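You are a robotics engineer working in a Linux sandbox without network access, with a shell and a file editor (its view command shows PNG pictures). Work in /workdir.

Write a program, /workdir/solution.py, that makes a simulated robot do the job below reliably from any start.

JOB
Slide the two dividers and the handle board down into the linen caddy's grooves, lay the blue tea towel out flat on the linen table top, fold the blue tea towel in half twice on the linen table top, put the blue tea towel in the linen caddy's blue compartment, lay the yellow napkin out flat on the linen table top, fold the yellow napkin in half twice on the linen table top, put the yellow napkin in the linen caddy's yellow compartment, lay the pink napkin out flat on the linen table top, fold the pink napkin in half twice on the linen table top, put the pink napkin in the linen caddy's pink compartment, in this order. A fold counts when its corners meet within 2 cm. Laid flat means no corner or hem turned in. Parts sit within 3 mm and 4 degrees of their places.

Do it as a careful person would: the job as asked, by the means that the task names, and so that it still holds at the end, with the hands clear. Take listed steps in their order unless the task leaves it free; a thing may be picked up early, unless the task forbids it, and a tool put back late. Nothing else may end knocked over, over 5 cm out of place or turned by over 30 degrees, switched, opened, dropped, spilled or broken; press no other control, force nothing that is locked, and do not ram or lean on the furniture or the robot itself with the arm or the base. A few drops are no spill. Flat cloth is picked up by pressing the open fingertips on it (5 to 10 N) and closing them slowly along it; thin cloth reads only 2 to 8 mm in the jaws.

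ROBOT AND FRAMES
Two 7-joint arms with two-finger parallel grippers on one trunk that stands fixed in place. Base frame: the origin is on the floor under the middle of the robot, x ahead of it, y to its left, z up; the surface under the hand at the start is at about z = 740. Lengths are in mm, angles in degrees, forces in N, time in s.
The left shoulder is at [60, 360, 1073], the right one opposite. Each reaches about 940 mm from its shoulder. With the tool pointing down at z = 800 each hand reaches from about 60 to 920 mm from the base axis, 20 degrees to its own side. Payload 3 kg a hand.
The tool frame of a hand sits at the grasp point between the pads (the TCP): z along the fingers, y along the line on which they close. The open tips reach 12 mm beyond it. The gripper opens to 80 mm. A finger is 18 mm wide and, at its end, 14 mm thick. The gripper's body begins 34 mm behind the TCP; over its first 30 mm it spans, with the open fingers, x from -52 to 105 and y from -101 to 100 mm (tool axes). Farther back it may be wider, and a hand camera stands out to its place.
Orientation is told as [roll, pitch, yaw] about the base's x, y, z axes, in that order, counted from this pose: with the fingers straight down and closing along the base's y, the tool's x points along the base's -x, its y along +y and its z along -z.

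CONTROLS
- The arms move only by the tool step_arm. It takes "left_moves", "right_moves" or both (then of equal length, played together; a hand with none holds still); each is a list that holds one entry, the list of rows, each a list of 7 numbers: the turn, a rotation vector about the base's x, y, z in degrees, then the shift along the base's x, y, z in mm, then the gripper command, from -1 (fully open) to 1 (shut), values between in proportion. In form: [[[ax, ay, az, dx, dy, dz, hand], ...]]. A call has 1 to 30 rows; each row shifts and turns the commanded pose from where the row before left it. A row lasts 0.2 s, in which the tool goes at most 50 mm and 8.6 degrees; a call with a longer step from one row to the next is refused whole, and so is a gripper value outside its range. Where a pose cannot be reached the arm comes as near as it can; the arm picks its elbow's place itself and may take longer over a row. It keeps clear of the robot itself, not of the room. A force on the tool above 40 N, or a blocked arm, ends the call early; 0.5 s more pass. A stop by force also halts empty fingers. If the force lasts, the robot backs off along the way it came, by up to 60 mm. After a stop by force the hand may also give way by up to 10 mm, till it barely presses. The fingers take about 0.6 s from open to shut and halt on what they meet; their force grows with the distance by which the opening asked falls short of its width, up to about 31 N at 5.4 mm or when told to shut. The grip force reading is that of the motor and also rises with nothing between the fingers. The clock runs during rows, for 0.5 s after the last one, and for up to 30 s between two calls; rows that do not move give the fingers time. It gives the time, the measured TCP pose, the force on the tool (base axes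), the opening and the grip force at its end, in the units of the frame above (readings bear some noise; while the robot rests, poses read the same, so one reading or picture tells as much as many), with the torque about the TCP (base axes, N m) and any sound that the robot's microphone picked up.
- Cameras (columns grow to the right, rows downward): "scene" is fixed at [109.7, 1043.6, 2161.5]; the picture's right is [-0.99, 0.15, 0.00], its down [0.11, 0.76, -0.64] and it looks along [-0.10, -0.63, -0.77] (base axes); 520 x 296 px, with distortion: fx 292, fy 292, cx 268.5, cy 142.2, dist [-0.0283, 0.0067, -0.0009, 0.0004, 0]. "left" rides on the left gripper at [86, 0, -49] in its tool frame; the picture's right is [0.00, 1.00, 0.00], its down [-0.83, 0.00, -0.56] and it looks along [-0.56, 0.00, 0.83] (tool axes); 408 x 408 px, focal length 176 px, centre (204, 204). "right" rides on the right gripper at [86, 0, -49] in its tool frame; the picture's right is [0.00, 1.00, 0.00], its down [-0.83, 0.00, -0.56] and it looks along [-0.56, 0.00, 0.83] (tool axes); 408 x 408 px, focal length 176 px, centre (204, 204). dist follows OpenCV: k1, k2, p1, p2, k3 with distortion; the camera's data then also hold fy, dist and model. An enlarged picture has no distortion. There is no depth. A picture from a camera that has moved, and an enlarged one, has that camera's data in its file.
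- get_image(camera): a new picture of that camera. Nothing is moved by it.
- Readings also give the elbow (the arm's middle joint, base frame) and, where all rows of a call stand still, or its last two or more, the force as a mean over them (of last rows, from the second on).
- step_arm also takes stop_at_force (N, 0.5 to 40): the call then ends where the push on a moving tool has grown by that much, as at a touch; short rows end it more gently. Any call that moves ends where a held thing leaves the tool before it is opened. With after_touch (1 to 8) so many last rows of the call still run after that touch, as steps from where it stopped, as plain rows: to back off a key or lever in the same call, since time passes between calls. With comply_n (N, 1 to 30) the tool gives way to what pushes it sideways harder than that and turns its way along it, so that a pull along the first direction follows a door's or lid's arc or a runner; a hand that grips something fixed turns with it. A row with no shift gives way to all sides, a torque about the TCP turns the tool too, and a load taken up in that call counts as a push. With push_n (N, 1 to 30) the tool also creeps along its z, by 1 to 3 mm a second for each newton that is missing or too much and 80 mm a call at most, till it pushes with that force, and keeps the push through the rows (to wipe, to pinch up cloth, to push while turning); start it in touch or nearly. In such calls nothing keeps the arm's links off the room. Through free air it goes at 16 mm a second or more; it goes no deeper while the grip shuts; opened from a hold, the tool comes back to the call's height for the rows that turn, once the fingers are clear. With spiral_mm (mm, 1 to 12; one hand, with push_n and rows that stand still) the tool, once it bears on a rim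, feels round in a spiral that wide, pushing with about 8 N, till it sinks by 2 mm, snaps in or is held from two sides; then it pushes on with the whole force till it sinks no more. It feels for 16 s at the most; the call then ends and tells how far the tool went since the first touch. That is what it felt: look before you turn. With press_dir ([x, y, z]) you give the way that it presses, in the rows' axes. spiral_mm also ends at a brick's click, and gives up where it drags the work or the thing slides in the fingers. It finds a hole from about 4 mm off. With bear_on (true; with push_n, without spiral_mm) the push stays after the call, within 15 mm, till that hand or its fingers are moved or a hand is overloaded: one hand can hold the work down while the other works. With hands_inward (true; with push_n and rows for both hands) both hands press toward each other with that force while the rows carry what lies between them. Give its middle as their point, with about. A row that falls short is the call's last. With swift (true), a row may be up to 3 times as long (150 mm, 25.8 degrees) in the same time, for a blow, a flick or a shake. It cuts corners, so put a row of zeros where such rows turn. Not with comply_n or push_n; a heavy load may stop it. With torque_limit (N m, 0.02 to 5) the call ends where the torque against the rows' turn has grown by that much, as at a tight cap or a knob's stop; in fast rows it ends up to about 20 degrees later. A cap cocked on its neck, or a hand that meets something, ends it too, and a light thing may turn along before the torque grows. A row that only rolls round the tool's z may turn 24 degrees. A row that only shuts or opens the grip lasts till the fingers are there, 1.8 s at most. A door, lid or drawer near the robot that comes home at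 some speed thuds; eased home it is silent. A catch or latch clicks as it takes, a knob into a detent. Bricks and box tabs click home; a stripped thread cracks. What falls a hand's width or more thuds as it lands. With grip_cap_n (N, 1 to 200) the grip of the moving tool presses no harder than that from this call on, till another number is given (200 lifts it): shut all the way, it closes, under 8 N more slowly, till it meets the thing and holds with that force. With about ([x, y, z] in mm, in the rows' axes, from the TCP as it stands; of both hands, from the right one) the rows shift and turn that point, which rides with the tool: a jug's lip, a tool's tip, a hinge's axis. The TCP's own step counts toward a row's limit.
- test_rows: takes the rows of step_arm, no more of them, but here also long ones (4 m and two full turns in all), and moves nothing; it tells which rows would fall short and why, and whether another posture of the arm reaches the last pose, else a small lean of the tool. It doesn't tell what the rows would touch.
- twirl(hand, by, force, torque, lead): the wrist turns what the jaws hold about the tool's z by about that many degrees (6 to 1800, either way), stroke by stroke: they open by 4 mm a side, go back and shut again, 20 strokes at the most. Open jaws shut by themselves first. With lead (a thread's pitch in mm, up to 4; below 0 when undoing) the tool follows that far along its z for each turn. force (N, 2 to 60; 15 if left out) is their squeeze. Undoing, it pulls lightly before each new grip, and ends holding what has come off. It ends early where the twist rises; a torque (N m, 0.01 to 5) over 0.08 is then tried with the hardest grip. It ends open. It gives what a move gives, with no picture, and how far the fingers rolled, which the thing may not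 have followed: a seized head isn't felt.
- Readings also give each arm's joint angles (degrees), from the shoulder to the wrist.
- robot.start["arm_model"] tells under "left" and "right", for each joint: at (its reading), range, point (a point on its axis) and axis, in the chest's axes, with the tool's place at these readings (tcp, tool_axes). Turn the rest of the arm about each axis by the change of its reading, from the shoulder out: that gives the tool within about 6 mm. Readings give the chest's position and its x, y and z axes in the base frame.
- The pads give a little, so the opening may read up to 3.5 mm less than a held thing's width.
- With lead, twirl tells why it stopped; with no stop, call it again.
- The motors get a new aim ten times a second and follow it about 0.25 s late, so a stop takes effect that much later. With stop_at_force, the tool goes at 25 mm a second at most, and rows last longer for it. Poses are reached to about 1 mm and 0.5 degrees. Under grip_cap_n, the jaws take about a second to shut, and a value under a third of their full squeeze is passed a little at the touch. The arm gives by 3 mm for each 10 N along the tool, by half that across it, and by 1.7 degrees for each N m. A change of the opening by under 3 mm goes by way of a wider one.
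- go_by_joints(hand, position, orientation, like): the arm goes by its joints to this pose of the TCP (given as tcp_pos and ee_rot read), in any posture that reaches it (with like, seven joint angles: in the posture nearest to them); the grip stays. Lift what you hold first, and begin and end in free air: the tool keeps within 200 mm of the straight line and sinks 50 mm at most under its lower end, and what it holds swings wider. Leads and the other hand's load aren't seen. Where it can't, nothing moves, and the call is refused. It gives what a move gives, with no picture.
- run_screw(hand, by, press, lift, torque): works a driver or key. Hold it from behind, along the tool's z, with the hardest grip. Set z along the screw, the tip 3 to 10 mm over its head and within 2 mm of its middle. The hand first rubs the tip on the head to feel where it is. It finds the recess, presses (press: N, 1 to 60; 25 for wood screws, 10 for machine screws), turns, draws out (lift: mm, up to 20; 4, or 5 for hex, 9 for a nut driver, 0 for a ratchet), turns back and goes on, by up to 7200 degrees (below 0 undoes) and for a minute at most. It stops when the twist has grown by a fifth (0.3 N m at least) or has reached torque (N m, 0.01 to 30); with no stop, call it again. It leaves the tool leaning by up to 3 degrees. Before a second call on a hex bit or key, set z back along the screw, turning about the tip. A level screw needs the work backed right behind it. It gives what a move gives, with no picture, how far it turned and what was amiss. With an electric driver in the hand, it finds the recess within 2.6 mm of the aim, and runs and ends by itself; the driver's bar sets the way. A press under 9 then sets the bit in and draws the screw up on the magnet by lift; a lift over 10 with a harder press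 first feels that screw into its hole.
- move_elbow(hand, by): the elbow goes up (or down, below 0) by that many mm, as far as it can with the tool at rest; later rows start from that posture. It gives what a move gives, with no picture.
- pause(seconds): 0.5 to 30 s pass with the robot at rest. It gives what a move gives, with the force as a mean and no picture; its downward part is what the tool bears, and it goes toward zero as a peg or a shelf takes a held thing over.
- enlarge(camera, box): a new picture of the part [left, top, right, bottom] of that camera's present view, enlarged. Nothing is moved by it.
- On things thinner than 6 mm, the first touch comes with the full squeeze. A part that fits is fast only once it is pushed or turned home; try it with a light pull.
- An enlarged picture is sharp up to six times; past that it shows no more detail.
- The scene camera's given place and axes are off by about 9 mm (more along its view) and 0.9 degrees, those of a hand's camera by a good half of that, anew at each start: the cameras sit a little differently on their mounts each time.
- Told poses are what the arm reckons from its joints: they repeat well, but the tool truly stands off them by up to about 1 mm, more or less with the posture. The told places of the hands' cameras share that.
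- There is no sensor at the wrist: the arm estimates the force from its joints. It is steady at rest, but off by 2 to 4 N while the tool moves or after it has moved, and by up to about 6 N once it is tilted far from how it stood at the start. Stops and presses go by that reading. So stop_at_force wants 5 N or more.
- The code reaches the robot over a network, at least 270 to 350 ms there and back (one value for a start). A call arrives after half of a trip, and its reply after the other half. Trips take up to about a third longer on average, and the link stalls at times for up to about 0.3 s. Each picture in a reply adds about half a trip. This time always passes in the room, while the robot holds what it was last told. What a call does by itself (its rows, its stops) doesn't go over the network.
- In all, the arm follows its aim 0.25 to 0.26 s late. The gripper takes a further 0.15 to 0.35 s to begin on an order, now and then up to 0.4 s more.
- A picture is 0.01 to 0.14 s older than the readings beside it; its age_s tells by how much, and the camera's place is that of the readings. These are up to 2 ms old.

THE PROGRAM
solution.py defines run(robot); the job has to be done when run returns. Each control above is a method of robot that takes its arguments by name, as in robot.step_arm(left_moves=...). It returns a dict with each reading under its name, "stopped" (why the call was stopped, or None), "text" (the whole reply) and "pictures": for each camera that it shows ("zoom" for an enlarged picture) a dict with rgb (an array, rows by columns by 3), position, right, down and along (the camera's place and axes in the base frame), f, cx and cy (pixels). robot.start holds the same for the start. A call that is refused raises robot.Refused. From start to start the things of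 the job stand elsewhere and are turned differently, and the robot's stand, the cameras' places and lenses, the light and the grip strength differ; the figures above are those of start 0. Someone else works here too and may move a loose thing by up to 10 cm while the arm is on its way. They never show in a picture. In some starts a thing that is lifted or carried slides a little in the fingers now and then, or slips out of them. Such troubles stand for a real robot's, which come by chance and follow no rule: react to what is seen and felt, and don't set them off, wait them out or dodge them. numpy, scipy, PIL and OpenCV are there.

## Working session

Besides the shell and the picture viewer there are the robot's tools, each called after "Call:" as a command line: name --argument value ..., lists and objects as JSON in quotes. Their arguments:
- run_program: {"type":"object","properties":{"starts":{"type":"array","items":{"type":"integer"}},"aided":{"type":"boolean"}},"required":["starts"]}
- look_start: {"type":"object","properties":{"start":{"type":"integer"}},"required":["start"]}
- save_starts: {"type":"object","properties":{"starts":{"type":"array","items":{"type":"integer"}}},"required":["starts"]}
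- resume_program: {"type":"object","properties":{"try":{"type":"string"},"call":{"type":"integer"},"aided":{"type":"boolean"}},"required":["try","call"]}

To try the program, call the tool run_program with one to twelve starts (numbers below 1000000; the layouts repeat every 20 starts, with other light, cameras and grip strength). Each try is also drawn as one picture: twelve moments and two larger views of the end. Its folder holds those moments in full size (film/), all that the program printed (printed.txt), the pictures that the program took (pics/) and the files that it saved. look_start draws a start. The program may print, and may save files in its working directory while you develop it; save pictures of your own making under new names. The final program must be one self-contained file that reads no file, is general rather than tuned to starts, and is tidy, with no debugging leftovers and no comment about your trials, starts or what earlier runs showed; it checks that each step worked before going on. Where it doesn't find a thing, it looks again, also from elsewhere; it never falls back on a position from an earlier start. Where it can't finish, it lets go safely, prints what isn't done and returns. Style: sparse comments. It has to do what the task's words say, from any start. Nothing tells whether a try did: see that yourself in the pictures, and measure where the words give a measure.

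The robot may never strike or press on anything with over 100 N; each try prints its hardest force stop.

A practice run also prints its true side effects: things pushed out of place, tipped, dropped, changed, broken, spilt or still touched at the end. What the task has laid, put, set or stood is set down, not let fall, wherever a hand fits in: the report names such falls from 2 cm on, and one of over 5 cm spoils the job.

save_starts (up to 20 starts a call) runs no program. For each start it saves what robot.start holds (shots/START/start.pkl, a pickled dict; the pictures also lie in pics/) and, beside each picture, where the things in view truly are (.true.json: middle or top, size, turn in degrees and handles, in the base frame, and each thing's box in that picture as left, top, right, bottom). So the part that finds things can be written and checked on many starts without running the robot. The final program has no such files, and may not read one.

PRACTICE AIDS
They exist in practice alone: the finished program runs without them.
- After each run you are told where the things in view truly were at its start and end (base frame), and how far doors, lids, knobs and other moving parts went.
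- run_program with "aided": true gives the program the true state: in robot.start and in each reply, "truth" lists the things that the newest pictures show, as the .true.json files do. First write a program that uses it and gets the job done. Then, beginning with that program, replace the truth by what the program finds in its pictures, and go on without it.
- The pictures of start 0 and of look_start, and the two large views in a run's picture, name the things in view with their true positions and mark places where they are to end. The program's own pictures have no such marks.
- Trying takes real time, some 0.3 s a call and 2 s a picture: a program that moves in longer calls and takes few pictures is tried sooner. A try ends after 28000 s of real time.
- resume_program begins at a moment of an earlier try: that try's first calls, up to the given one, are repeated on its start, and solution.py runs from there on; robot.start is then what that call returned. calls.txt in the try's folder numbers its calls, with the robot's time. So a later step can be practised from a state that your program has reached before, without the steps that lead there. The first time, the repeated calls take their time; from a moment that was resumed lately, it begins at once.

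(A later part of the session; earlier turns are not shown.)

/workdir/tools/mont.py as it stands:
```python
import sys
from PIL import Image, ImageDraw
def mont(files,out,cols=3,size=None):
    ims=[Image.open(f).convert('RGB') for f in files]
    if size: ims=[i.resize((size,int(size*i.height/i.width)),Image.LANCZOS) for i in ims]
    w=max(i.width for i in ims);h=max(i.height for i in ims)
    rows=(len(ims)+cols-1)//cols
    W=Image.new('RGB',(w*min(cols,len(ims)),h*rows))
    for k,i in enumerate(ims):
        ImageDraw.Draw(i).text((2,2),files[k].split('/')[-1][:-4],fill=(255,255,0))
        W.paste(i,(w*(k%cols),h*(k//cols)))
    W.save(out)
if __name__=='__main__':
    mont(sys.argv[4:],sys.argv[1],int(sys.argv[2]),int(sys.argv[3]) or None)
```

View /workdir/view/a.png

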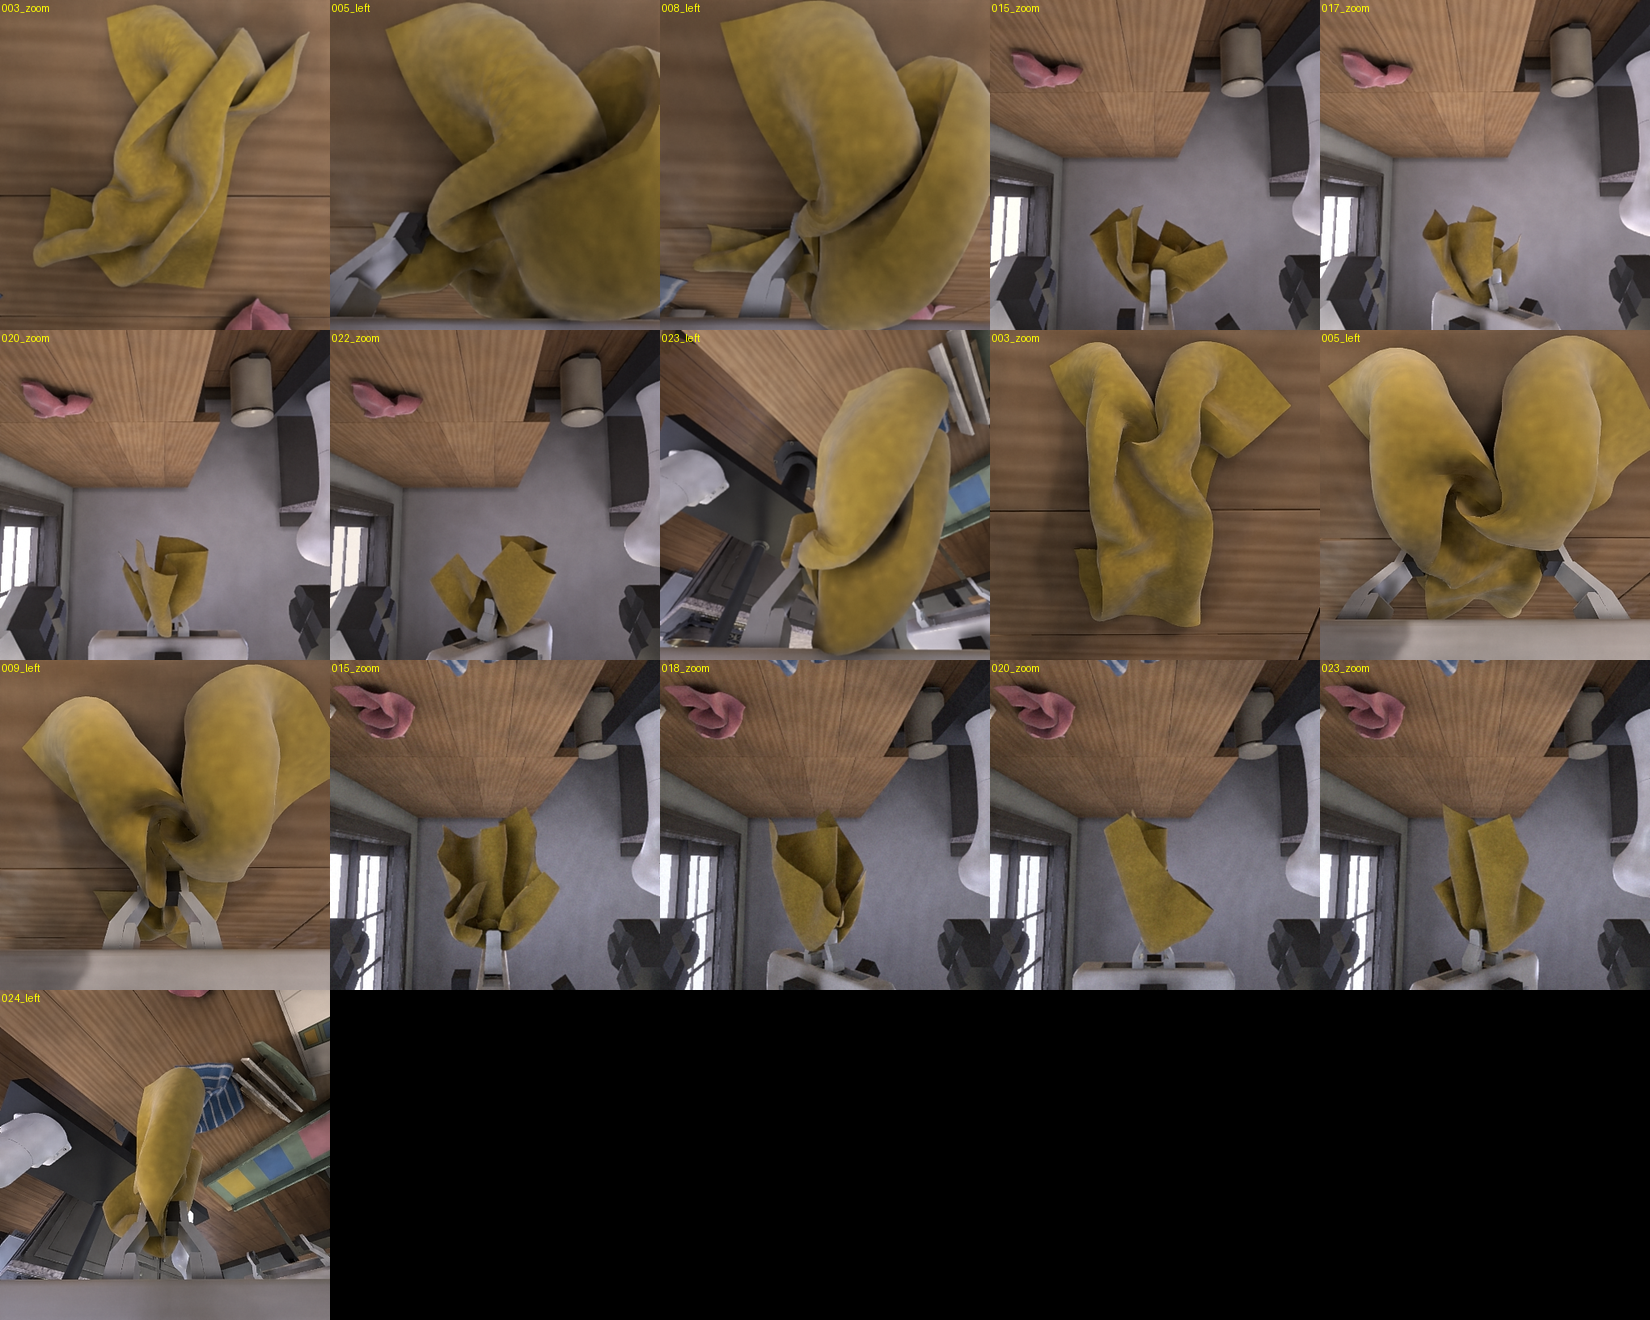

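```bash
cd /workdir
cat > exp/base.py <<'E'
import time, json, pickle
import numpy as np, cv2
from scipy.spatial.transform import Rotation as Rot
R0 = np.diag([-1., 1., -1.])
np.set_printoptions(precision=1, suppress=True, linewidth=200)
T0 = time.time()
def A(*a): return np.array(a, float)
def log(*a):
    with open('log.txt', 'a') as f: print('[%4.0f]' % (time.time() - T0), *a, file=f)
def ori(roll=0, pitch=0, yaw=0):
    return Rot.from_euler('xyz', [roll, pitch, yaw], degrees=True).as_matrix() @ R0
CT = np.array([[0, 1, 0], [-.827, 0, -.562], [-.562, 0, .827]]).T
def look_at(cam, target, down=(0, 0, 1)):
    a = np.array(target, float) - cam; a /= np.linalg.norm(a)
    d = np.array(down, float); d -= a * (d @ a); d /= np.linalg.norm(d)
    R = np.array([np.cross(d, a), d, a]).T @ CT.T
    u, _, v = np.linalg.svd(R); R = u @ v
    return np.array(cam) - R @ np.array([86, 0, -49.]), R
def G(w): return 1 - w / 40
class Bot:
    def __init__(s, robot):
        s.r = robot; s.last = robot.start; s.np = 0
        s.grip = {h: G(min(80, s.last[h + '_gripper_width'])) for h in ('left', 'right')}
        for h in s.grip:
            if s.last[h + '_finger_force'] > 4: s.grip[h] = 1
    def pos(s, h): return np.array(s.last[h + '_tcp_pos'], float)
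    def rot(s, h): return ori(*s.last[h + '_ee_rot'])
    def force(s, h): return np.array(s.last[h + '_force'], float)
    def width(s, h): return s.last[h + '_gripper_width']
    def st(s, h): return f"{h} t={s.last['time_s']} p={s.pos(h)} r={s.last[h+'_ee_rot']} f={s.force(h)} w={s.width(h)} g={s.last[h+'_finger_force']}"
    def call(s, name, **k):
        r = getattr(s.r, name)(**k)
        if 'left_tcp_pos' in r: s.last = {**s.last, **r}
        return r
    def path(s, tg, step=40, astep=8, n=1, hold=0, **k):
        """tg: hand -> list of (p, R, g) way points"""
        cur = {h: (s.pos(h), s.rot(h)) for h in tg}
        rows = {h: [] for h in tg}
        for i in range(len(next(iter(tg.values())))):
            m = n; D = {}
            for h in tg:
                t = tuple(tg[h][i]) + (None, None)
                p = cur[h][0] if t[0] is None else np.array(t[0], float)
                R = cur[h][1] if t[1] is None else t[1]
                if t[2] is not None: s.grip[h] = t[2]
                D[h] = np.r_[Rot.from_matrix(R @ cur[h][1].T).as_rotvec(degrees=True), p - cur[h][0]]
                cur[h] = (p, R)
                m = max(m, int(np.ceil(np.linalg.norm(D[h][3:]) / step)), int(np.ceil(np.linalg.norm(D[h][:3]) / astep)))
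            for h in tg: rows[h] += [[*map(float, D[h] / m), float(s.grip[h])]] * m
        for h in tg: rows[h] += [[0.] * 6 + [float(s.grip[h])]] * hold
        for i in range(0, len(rows[h]), 30):
            r = s.call('step_arm', **{h + '_moves': [rows[h][i:i + 30]] for h in tg}, **k)
            if r['stopped']: log('STOP', r['stopped']); break
        extra = [l for l in r['text'].split('\n') if not l.startswith(('left_', 'right_', 'time_s', 'chest', 'left joints', 'right joints'))]
        if extra: log('TEXT', extra)
        return r
    def move(s, tg, **k): return s.path({h: [t] for h, t in tg.items()}, **k)
    def pic(s, cam, name=None, box=None):
        r = s.call('enlarge', camera=cam, box=[float(v) for v in box]) if box is not None else s.call('get_image', camera=cam)
        p = r['pictures']['zoom' if box is not None else cam]
        s.np += 1
        n = 'p%02d_%s' % (s.np, name or cam)
        cv2.imwrite(n + '.png', p['rgb'][..., ::-1])
        pickle.dump({**p, 'truth': r.get('truth'), 'hand': cam, 'state': {k: v for k, v in s.last.items() if k not in ('pictures', 'text', 'truth', 'arm_model')}}, open(n + '.pkl', 'wb'))
        return r
def thing(r, name): return [t for t in r['truth'] if t['name'] == name]
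def boards(b):
    st = b.r.start
    cad = A(*thing(st, "linen caddy's blue compartment")[0]['top'])
    bs = sorted(thing(st, 'white divider'), key=lambda t: t['centre'][0]) + thing(st, 'caddy handle board')
    h = 'right'
    for t, gx in zip(bs, (-83, 83, -249)):
        c = A(*t['centre']); top = t['foot_top_z'][1]; R = ori(0, 0, t['yaw'] + 180)
        gz = top - 1 if top < 800 else top - 6
        b.path({h: [([c[0], c[1], 880], R, G(26)), ([c[0], c[1], top + 25], R)]})
        b.move({h: ([c[0], c[1], gz], R)}, step=10); log('at', b.st(h))
        b.move({h: (None, None, 1)}); log('shut', b.st(h))
        R = ori(0, 0, 90)
        b.path({h: [([c[0], c[1], gz + 40], None), ([c[0], c[1], gz + 100], None), ([cad[0] + gx, cad[1], gz + 100], R), ([cad[0] + gx, cad[1], gz + 52], R)]}, step=30)
        b.move({h: ([cad[0] + gx, cad[1], gz + 50], R)}); log('over', b.st(h))
        yield 'over'
        b.move({h: ([cad[0] + gx, cad[1], gz - 2], R)}, step=5, stop_at_force=10); log('down', b.st(h))
        if b.pos(h)[2] > gz + 15:
            b.move({h: (None,)}, n=4, push_n=10, spiral_mm=4); log('spiral', b.st(h))
        yield 'in'
        b.move({h: (None, None, G(30))})
        b.move({h: (b.pos(h) + [0, 0, 90],)})
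E
cat > exp/e3.py <<'E'
def run(robot):
    b = Bot(robot)
    cad = A(*thing(robot.start, "linen caddy's blue compartment")[0]['top'])
    b.move({'left': ([450, 450, 1050],)})
    if robot.start['left_tcp_pos'][0] < 500:
        g = cad + [-83, 117, 40]
        b.move({'right': look_at(g + [0, 0, 170], g, (1, 0, 0))}); b.pic('right', 'top', [170, 170, 238, 238])
        b.move({'right': look_at(g + [0, -150, 110], g, (0, 0, 1))}); b.pic('right', 'side', [150, 130, 258, 238])
        g = cad + [-249, 117, 40]
        b.move({'right': look_at(g + [0, -150, 110], g, (0, 0, 1))}); b.pic('right', 'side', [150, 130, 258, 238])
    for s in boards(b):
        b.pic('right', s, [144, 130, 264, 250])
    b.move({'right': look_at(cad + [0, 0, 350], cad, (1, 0, 0))}); r = b.pic('right', 'end')
    log([ (t['name'], t.get('centre'), t.get('yaw'), t.get('tilt')) for t in r['truth'] if 'centre' in t])
E
cat exp/base.py exp/e3.py > solution.py
```

```text
(no output)
```

Call:
run_program --starts '[0,1]' --aided true

```text
start 0: the program ran to its end; ended at 73 s after 39 calls; force stops 0; side effects: none; picture: runs/005_start0/film.png
truly, at the start (base frame, mm): caddy handle board middle [809.0, -18.0, 780.0], turned -91.0 degrees; white divider middle [733.0, -16.0, 765.0], turned -91.0 degrees; white divider middle [771.0, -17.0, 765.0], turned -91.0 degrees; blue tea towel middle [599.0, 7.0, 757.0], its own corners [[565.0, 61.0, 741.0], [482.0, -31.0, 741.0], [678.0, -35.0, 741.0], [622.0, 133.0, 741.0]], 40% lying open; linen table top top [724.0, -11.0, 740.0], turned -90.0 degrees; linen caddy's blue compartment top [676.0, -395.0, 748.0], turned -90.0 degrees; yellow napkin middle [493.0, 292.0, 757.0], its own corners [[410.0, 374.0, 744.0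], [403.0, 261.0, 741.0], [506.0, 206.0, 741.0], [608.0, 329.0, 744.0]], 34% lying open; linen caddy's yellow compartment top [510.0, -395.0, 748.0], turned -90.0 degrees; pink napkin middle [717.0, 392.0, 756.0], its own corners [[726.0, 502.0, 741.0], [744.0, 440.0, 741.0], [769.0, 370.0, 751.0], [646.0, 418.0, 741.0]], 29% lying open; linen caddy's pink compartment top [842.0, -395.0, 748.0], turned -90.0 degrees; linen caddy middle [676.0, -395.0, 779.0], turned -90.0 degrees
truly, at the end (base frame, mm): caddy handle board middle [812.0, -18.0, 780.0], turned -91.0 degrees; white divider middle [747.0, -16.0, 760.0], turned -91.0 degrees; white divider middle [759.0, -395.0, 768.0], turned -90.0 degrees; blue tea towel middle [599.0, 7.0, 757.0], its own corners [[565.0, 61.0, 741.0], [482.0, -31.0, 741.0], [678.0, -35.0, 741.0], [622.0, 133.0, 741.0]], 40% lying open; linen table top top [724.0, -11.0, 740.0], turned -90.0 degrees; linen caddy's blue compartment top [676.0, -395.0, 748.0], turned -90.0 degrees; yellow napkin middle [493.0, 292.0, 757.0], its own corners [[410.0, 374.0, 744.0], [403.0, 261.0, 741.0], [506.0, 206.0, 741.0], [608.0, 329.0, 744.0]], 34% lying open; linen caddy's yellow compartment top [510.0, -395.0, 748.0], turned -90.0 degrees; pink napkin middle [717.0, 392.0, 756.0], its own corners [[726.0, 502.0, 741.0], [744.0, 440.0, 741.0], [769.0, 370.0, 751.0], [646.0, 418.0, 741.0]], 29% lying open; linen caddy's pink compartment top [842.0, -395.0, 748.0], turned -90.0 degrees; linen caddy middle [676.0, -395.0, 779.0], turned -90.0 degrees

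start 1: the program ran to its end; ended at 114 s after 36 calls; force stops 0; side effects: none; picture: runs/005_start1/film.png
truly, at the start (base frame, mm): caddy handle board middle [721.0, -40.0, 780.0], turned -78.0 degrees; white divider middle [646.0, -56.0, 765.0], turned -78.0 degrees; white divider middle [684.0, -48.0, 765.0], turned -78.0 degrees; blue tea towel middle [499.0, 57.0, 756.0], its own corners [[465.0, 111.0, 741.0], [382.0, 19.0, 741.0], [577.0, 15.0, 741.0], [522.0, 183.0, 741.0]], 40% lying open; linen table top top [624.0, 39.0, 740.0], turned -90.0 degrees; linen caddy's blue compartment top [576.0, -345.0, 748.0], turned -90.0 degrees; yellow napkin middle [414.0, 425.0, 755.0], its own corners [[342.0, 514.0, 741.0], [320.0, 363.0, 741.0], [446.0, 358.0, 744.0], [522.0, 471.0, 743.0]], 36% lying open; pink napkin middle [687.0, 335.0, 755.0], its own corners [[675.0, 449.0, 741.0], [702.0, 384.0, 741.0], [739.0, 240.0, 741.0], [637.0, 362.0, 741.0]], 31% lying open; linen caddy's pink compartment top [742.0, -345.0, 748.0], turned -90.0 degrees; linen caddy middle [576.0, -345.0, 779.0], turned -90.0 degrees; slotted holder middle [684.0, -48.0, 748.0], turned -78.0 degrees; caddy leaflet middle [868.0, 100.0, 873.0], turned -90.0 degrees
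truly, at the end (base frame, mm): caddy handle board middle [328.0, -351.0, 801.0], turned -88.0 degrees; white divider middle [495.0, -345.0, 786.0], turned -89.0 degrees; white divider middle [660.0, -344.0, 785.0], turned -89.0 degrees; blue tea towel middle [499.0, 57.0, 756.0], its own corners [[465.0, 111.0, 741.0], [382.0, 19.0, 741.0], [577.0, 15.0, 741.0], [522.0, 183.0, 741.0]], 40% lying open; linen table top top [624.0, 39.0, 740.0], turned -90.0 degrees; linen caddy's blue compartment top [580.0, -336.0, 748.0], turned -91.0 degrees; yellow napkin middle [414.0, 425.0, 755.0], its own corners [[342.0, 514.0, 741.0], [320.0, 363.0, 741.0], [446.0, 358.0, 744.0], [522.0, 471.0, 743.0]], 36% lying open; linen caddy's yellow compartment top [414.0, -334.0, 748.0], turned -91.0 degrees; pink napkin middle [687.0, 335.0, 755.0], its own corners [[675.0, 449.0, 741.0], [702.0, 384.0, 741.0], [739.0, 240.0, 741.0], [637.0, 362.0, 741.0]], 31% lying open; linen caddy's pink compartment top [746.0, -338.0, 748.0], turned -91.0 degrees; linen caddy middle [580.0, -336.0, 779.0], turned -91.0 degrees; slotted holder middle [683.0, -48.0, 748.0], turned -78.0 degrees
```

```bash
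cd /workdir; ls runs/005_start0; cat runs/005_start*/log.txt | cut -c1-330;  python3 tools/mont.py view/a.png 5 330 runs/005_start0/p*.png
```

```text
calls.txt
film
film.png
log.txt
p01_top.pkl
p01_top.png
p02_side.pkl
p02_side.png
p03_side.pkl
p03_side.png
p04_over.pkl
p04_over.png
p05_in.pkl
p05_in.png
p06_over.pkl
p06_over.png
p07_in.pkl
p07_in.png
p08_over.pkl
p08_over.png
p09_in.pkl
p09_in.png
p10_end.pkl
p10_end.png
pics
printed.txt
solution.py
[  14] at right t=15.6 p=[731.7 -16.  782. ] r=[0.0, -0.1, 89.1] f=[ 1.1  0.9 -0.4] w=26.0 g=0.0
[  15] shut right t=17.2 p=[732.  -16.5 782.1] r=[0.1, 0.2, 89.1] f=[ 1.3 -1.5 -1.7] w=5.4 g=30.7
[  18] STOP stopped in row 9 (right hand): the held thing left the tool; the commanded pose is now the measured one
[  18] TEXT ['stopped in row 9 (right hand): the held thing left the tool; the commanded pose is now the measured one']
[  22] over right t=23.1 p=[ 592.6 -391.6  833. ] r=[-0.1, -0.1, 90.2] f=[-0.3  2.  -2.1] w=0.0 g=23.9
[  27] down right t=27.4 p=[ 592.9 -394.7  782.5] r=[0.0, 0.3, 90.2] f=[ 0.2 -0.3 -2. ] w=0.0 g=24.1
[  37] at right t=35.8 p=[770.3 -17.2 784.4] r=[0.0, 0.0, 88.7] f=[ 0.6 -1.3  0.5] w=26.0 g=0.1
[  39] shut right t=37.5 p=[770.3 -17.4 784.4] r=[0.0, 0.0, 88.8] f=[ 0.8 -0.7 -0.3] w=5.2 g=31.1
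[  47] over right t=43.2 p=[ 758.7 -394.9  833.6] r=[0.1, -0.1, 90.1] f=[-0.9  0.   0.9] w=5.2 g=31.2
[  52] STOP stopped in row 11 (right hand): the force on the tool changed by as much as was asked; the commanded pose now lies on the row's line, as far along as the tool got
[  52] TEXT ["stopped in row 11 (right hand): the force on the tool changed by as much as was asked; the commanded pose now lies on the row's line, as far along as the tool got"]
[  52] down right t=47.1 p=[ 759.7 -395.2  787.6] r=[0.2, -0.1, 90.1] f=[ 2.5  0.5 -0.5] w=5.2 g=31.1
[  58] TEXT ['right hand out of reach, approached as far as the arm can: row 10 (row 10: the arm is stretched; short by 29.0 mm and 0.0 degrees)']
[  60] TEXT ['right hand out of reach, approached as far as the arm can: row 2 (row 2: the arm is stretched; short by 10.0 mm and 0.0 degrees)']
[  60] at right t=54.8 p=[802.6 -43.9 871.8] r=[-0.1, 0.2, 88.8] f=[ 0.9 -0.8 -1.2] w=26.2 g=0.1
[  61] shut right t=56.0 p=[802.6 -43.9 871.6] r=[-0.1, 0.2, 88.8] f=[ 2.1 -0.3 -1.2] w=0.0 g=22.7
[  63] TEXT ['right hand out of reach, approached as far as the arm can: row 1 (row 1: the arm is stretched; short by 16.0 mm and 0.0 degrees)']
[  66] over right t=61.0 p=[ 426.3 -394.5  858.2] r=[-0.2, -0.3, 89.9] f=[ 1.3 -1.1 -0.2] w=0.0 g=22.4
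[  69] down right t=64.7 p=[ 427.5 -394.8  807.3] r=[0.2, 0.3, 90.4] f=[0.6 0.8 1.9] w=0.0 g=24.0
[  77] [('caddy handle board', [812.0, -18.0, 780.0], -91.0, 5), ('white divider', [747.0, -16.0, 760.0], -91.0, 90), ('white divider', [759.0, -395.0, 768.0], -90.0, 0), ('blue tea towel', [599.0, 7.0, 757.0], None, None), ('yellow napkin', [493.0, 292.0, 757.0], None, None), ('pink napkin', [717.0, 392.0, 756.0], None, None), 
[   5] at right t=6.9 p=[646.2 -55.5 783.7] r=[0.1, 0.1, 102.2] f=[-1.4 -1.3 -0.6] w=25.6 g=0.1
[   7] shut right t=8.3 p=[646.1 -55.7 783.8] r=[0.1, 0.1, 101.7] f=[-1.2 -1.1 -1. ] w=5.5 g=22.7
[  13] over right t=13.5 p=[ 494.5 -345.4  834.5] r=[0.2, -0.2, 90.2] f=[-0.9 -1.  -2.7] w=5.5 g=23.0
[  17] STOP stopped in row 9 (right hand): the force on the tool changed by as much as was asked; the commanded pose now lies on the row's line, as far along as the tool got
[  17] TEXT ["stopped in row 9 (right hand): the force on the tool changed by as much as was asked; the commanded pose now lies on the row's line, as far along as the tool got"]
[  17] down right t=16.5 p=[ 493.4 -344.2  804.4] r=[-0.4, 0.3, 90.1] f=[-1.2  0.9 -2.6] w=5.5 g=23.2
[  40] TEXT ['the right tool went since the first touch: [-0.5, 0.2, -0.4]']
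[  40] spiral right t=33.9 p=[ 492.7 -344.9  802.9] r=[-0.5, 0.2, 91.3] f=[-3.7  2.8  6.7] w=5.5 g=22.9
[  48] at right t=42.0 p=[683.8 -48.7 783.9] r=[-0.1, 0.0, 102.1] f=[-0.9  0.3 -1.6] w=26.6 g=0.1
[  50] shut right t=43.4 p=[683.8 -48.9 783.9] r=[-0.2, 0.0, 102.1] f=[-1.2  0.3 -1.5] w=5.5 g=23.2
[  56] over right t=48.3 p=[ 658.9 -345.6  833.9] r=[-0.1, 0.0, 89.9] f=[-2.8 -0.9 -0.2] w=5.5 g=23.0
[  60] STOP stopped in row 9 (right hand): the force on the tool changed by as much as was asked; the commanded pose now lies on the row's line, as far along as the tool got
[  60] TEXT ["stopped in row 9 (right hand): the force on the tool changed by as much as was asked; the commanded pose now lies on the row's line, as far along as the tool got"]
[  60] down right t=51.3 p=[ 659.9 -343.5  804.1] r=[-0.2, 0.1, 89.9] f=[-0.9 -1.   0. ] w=5.4 g=22.7
[  83] TEXT ['the right tool went since the first touch: [0.1, 1.0, -0.8]']
[  83] spiral right t=68.6 p=[ 659.6 -342.7  803. ] r=[-0.3, -0.1, 90.4] f=[-2.1 -0.8  5.5] w=5.5 g=23.3
[  92] at right t=76.7 p=[721.  -39.4 809.5] r=[-0.1, -0.2, 101.8] f=[-1.2  1.6 -1. ] w=26.4 g=0.0
[  93] shut right t=78.3 p=[721.  -39.6 809.5] r=[-0.1, -0.2, 101.9] f=[-1.3  1.3 -0.5] w=5.5 g=23.0
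[ 103] over right t=85.3 p=[ 327.  -345.3  859.2] r=[-0.1, 0.2, 90.1] f=[-1.   0.1 -1.3] w=5.5 g=23.3
[ 106] STOP stopped in row 8 (right hand): the force on the tool changed by as much as was asked; the commanded pose now lies on the row's line, as far along as the tool got
[ 106] TEXT ["stopped in row 8 (right hand): the force on the tool changed by as much as was asked; the commanded pose now lies on the row's line, as far along as the tool got"]
[ 106] down right t=88.2 p=[ 327.5 -345.   830.7] r=[-0.2, 0.1, 90.1] f=[-1.8  0.3  0.6] w=5.7 g=23.3
[ 128] TEXT ['the right tool went since the first touch: [0.6, -0.7, -1.2]']
[ 128] spiral right t=105.4 p=[ 328.1 -345.3  829.4] r=[0.3, -0.1, 92.6] f=[-1.1  4.9  8.2] w=5.7 g=22.9
[ 137] [('caddy handle board', [328.0, -351.0, 801.0], -88.0, 9), ('white divider', [495.0, -345.0, 786.0], -89.0, 9), ('white divider', [660.0, -344.0, 785.0], -89.0, 9), ('blue tea towel', [499.0, 57.0, 756.0], None, None), ('yellow napkin', [414.0, 425.0, 755.0], None, None), ('pink napkin', [687.0, 335.0, 755.0], None, None)
```

View /workdir/view/a.png

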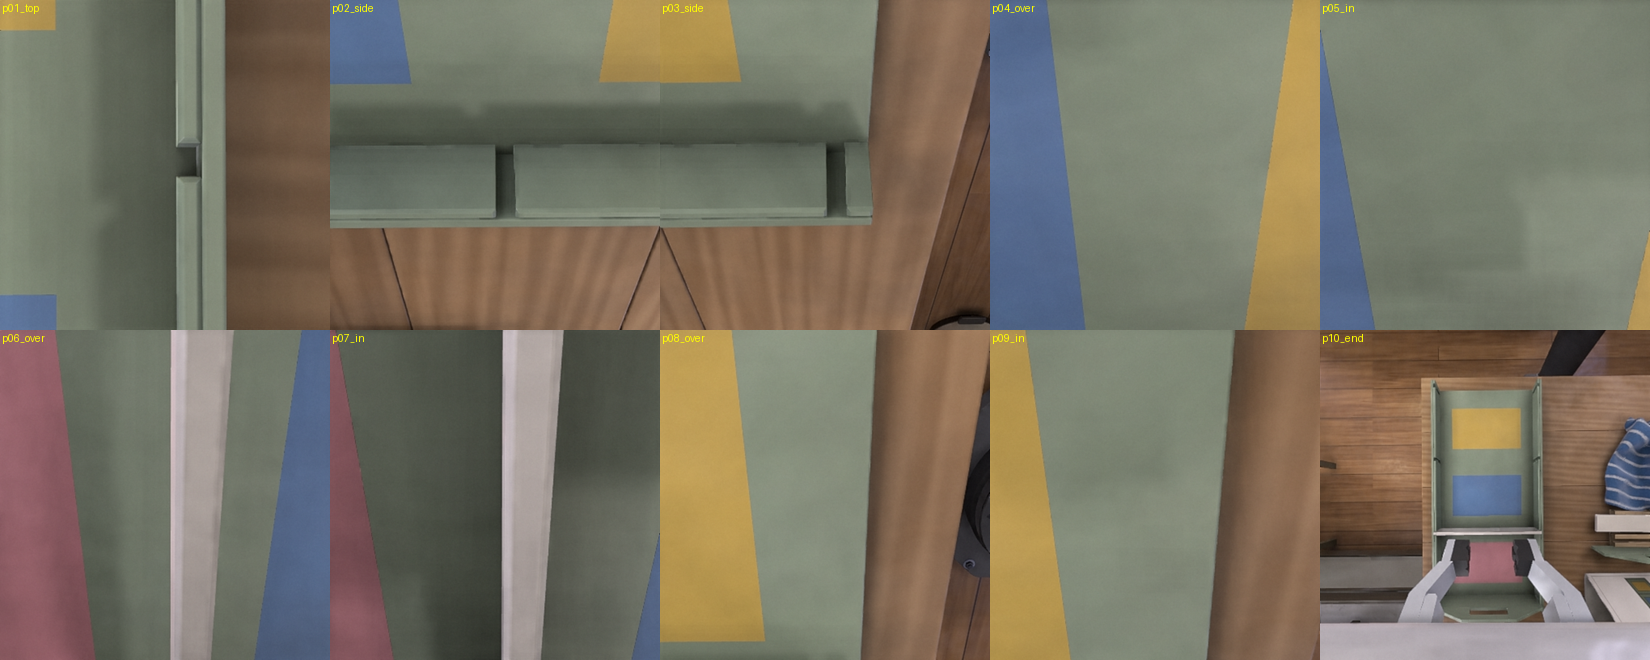

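```bash
cd /workdir
cat >> exp/base.py <<'E'
def servo(b, h, p, R, n=2):
    for i in range(n): b.move({h: (p, R)})
def corners(b, name, r=None):
    t = thing(r or b.last, name)
    return (np.array(t[0]['own_corners']), t[0]['lies_open']) if t else (None, None)
def pinch(b, tg, opening=40, press=7, close_rows=4):
    """tg: hand -> (xy, R)"""
    b.path({h: [([*xy[:2], 830], R, G(opening)), ([*xy[:2], 762], R)] for h, (xy, R) in tg.items()}, step=30)
    b.move({h: (None,) for h in tg}, n=4, push_n=press)
    for h in tg: log('pressed', b.st(h))
    b.path({h: [(None, None, G(opening * (1 - (i + 1) / close_rows))) for i in range(close_rows)] for h in tg}, push_n=press, hold=2)
    for h in tg: log('closed', b.st(h))
def overview(b, tx, ty, name, h='left', dy=0):
    o = 'right' if h == 'left' else 'left'
    b.move({h: look_at(A(tx - 175, ty + dy, 1130), A(tx - 175, ty + dy, 740), (1, 0, 0)), o: ([400, (-1 if o == 'right' else 1) * 420 + ty, 1050], ori())})
    return b.pic(h, name, [64, 44, 344, 324])
E
cat > exp/e4.py <<'E'
def run(robot):
    b = Bot(robot); st = robot.start
    cad = A(*thing(st, "linen caddy's blue compartment")[0]['top']); tx, ty = cad[0] + 48, cad[1] + 384
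    b.move({'left': ([450, 450, 1050],)})
    h = 'right'
    for dx, dy, z, yaw, pitch in [(-60, 0, 1000, 0, 25), (-60, 0, 930, 90, 15), (-80, 0, 1000, 160, 10), (-83, -50, 850, 90, 0)]:
        b.move({h: ([cad[0] + dx, cad[1] + dy, z], ori(0, pitch, yaw))}); b.pic(h, 'cal')
    bs = sorted(thing(st, 'white divider'), key=lambda t: t['centre'][0]) + thing(st, 'caddy handle board')
    for t, gx in zip(bs, (-83, 83, -249)):
        c = A(*t['centre']); top = t['foot_top_z'][1]; R = ori(0, 0, t['yaw'] + 180)
        off = 50
        c = c + R[:, 0] * off
        if np.hypot(c[0] - 60, c[1] + 360) > 800: log('skip', c); continue
        gz = top - 1 if top < 800 else top - 6
        b.path({h: [([c[0], c[1], 860], R, G(26)), ([c[0], c[1], top + 25], R)]})
        b.pic(h, 'pre')
        b.move({h: ([c[0], c[1], gz], R)}, step=10); log('at', b.st(h))
        b.move({h: (None, None, 1)}); log('shut', b.st(h))
        b.pic(h, 'held')
        R = ori(0, 0, 90); g = A(cad[0] + gx, cad[1] - off, gz)
        r = b.path({h: [(c * [1, 1, 0] + [0, 0, gz + 52], None), (g + [0, 0, 52], R)]}, step=25)
        if r['stopped']:
            b.move({h: look_at(A(tx - 100, ty - 150, 1100), A(tx - 50, ty - 150, 740), (1, 0, 0))}); r = b.pic(h, 'lost')
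            log([(t['name'], t.get('centre'), t.get('yaw'), t.get('tilt')) for t in r['truth'] if 'board' in t['name'] or 'div' in t['name']])
            continue
        servo(b, h, g + [0, 0, 47], R); log('over', b.st(h))
        r = b.pic(h, 'over'); log([(t['name'], t.get('centre'), t.get('yaw'), t.get('tilt')) for t in r['truth'] if 'board' in t['name'] or 'div' in t['name']])
        b.move({h: (g + [0, 0, 35], R)}, step=3, stop_at_force=8); log('down', b.st(h))
        b.pic(h, 'part')
        b.move({h: (g + [0, 0, 2], R)}, step=5, stop_at_force=8); log('down', b.st(h))
        b.move({h: (None, None, G(30))})
        b.move({h: (b.pos(h) + [0, 0, 90],)})
    r = overview(b, tx, ty, 'towel')
    C, o = corners(b, 'blue tea towel', r)
    i = int(np.argmin(C[:, 0])); c = C[i]; m = C.mean(0); d = (m - c)[:2]; d /= np.linalg.norm(d)
    ang = np.degrees(np.arctan2(d[1], d[0]))
    var = int(st['left_tcp_pos'][0] * 10) % 2
    b.move({'left': ([400, 420 + ty, 1050], ori())})
    pinch(b, {h: (c[:2] + d * 25, ori(0, 0, ang + 90 * var))})
    b.pic(h, 'pinched')
    b.path({h: [(b.pos(h) + [30, 0, 100],), ([tx - 200, ty, 1290], ori(0, 0, 90))]}, step=30); log('up', var, b.st(h))
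    b.move({'left': look_at(A(tx - 200, ty + 420, 1080), A(tx - 200, ty, 1080))})
    r = b.pic('left', 'hang', [64, 64, 344, 344]); C, o = corners(b, 'blue tea towel', r)
    log(C.tolist(), 'dist', np.linalg.norm(C - C[i], axis=1), C[i] - b.pos(h))
E
cat exp/base.py exp/e4.py > solution.py
```

```text
(no output)
```

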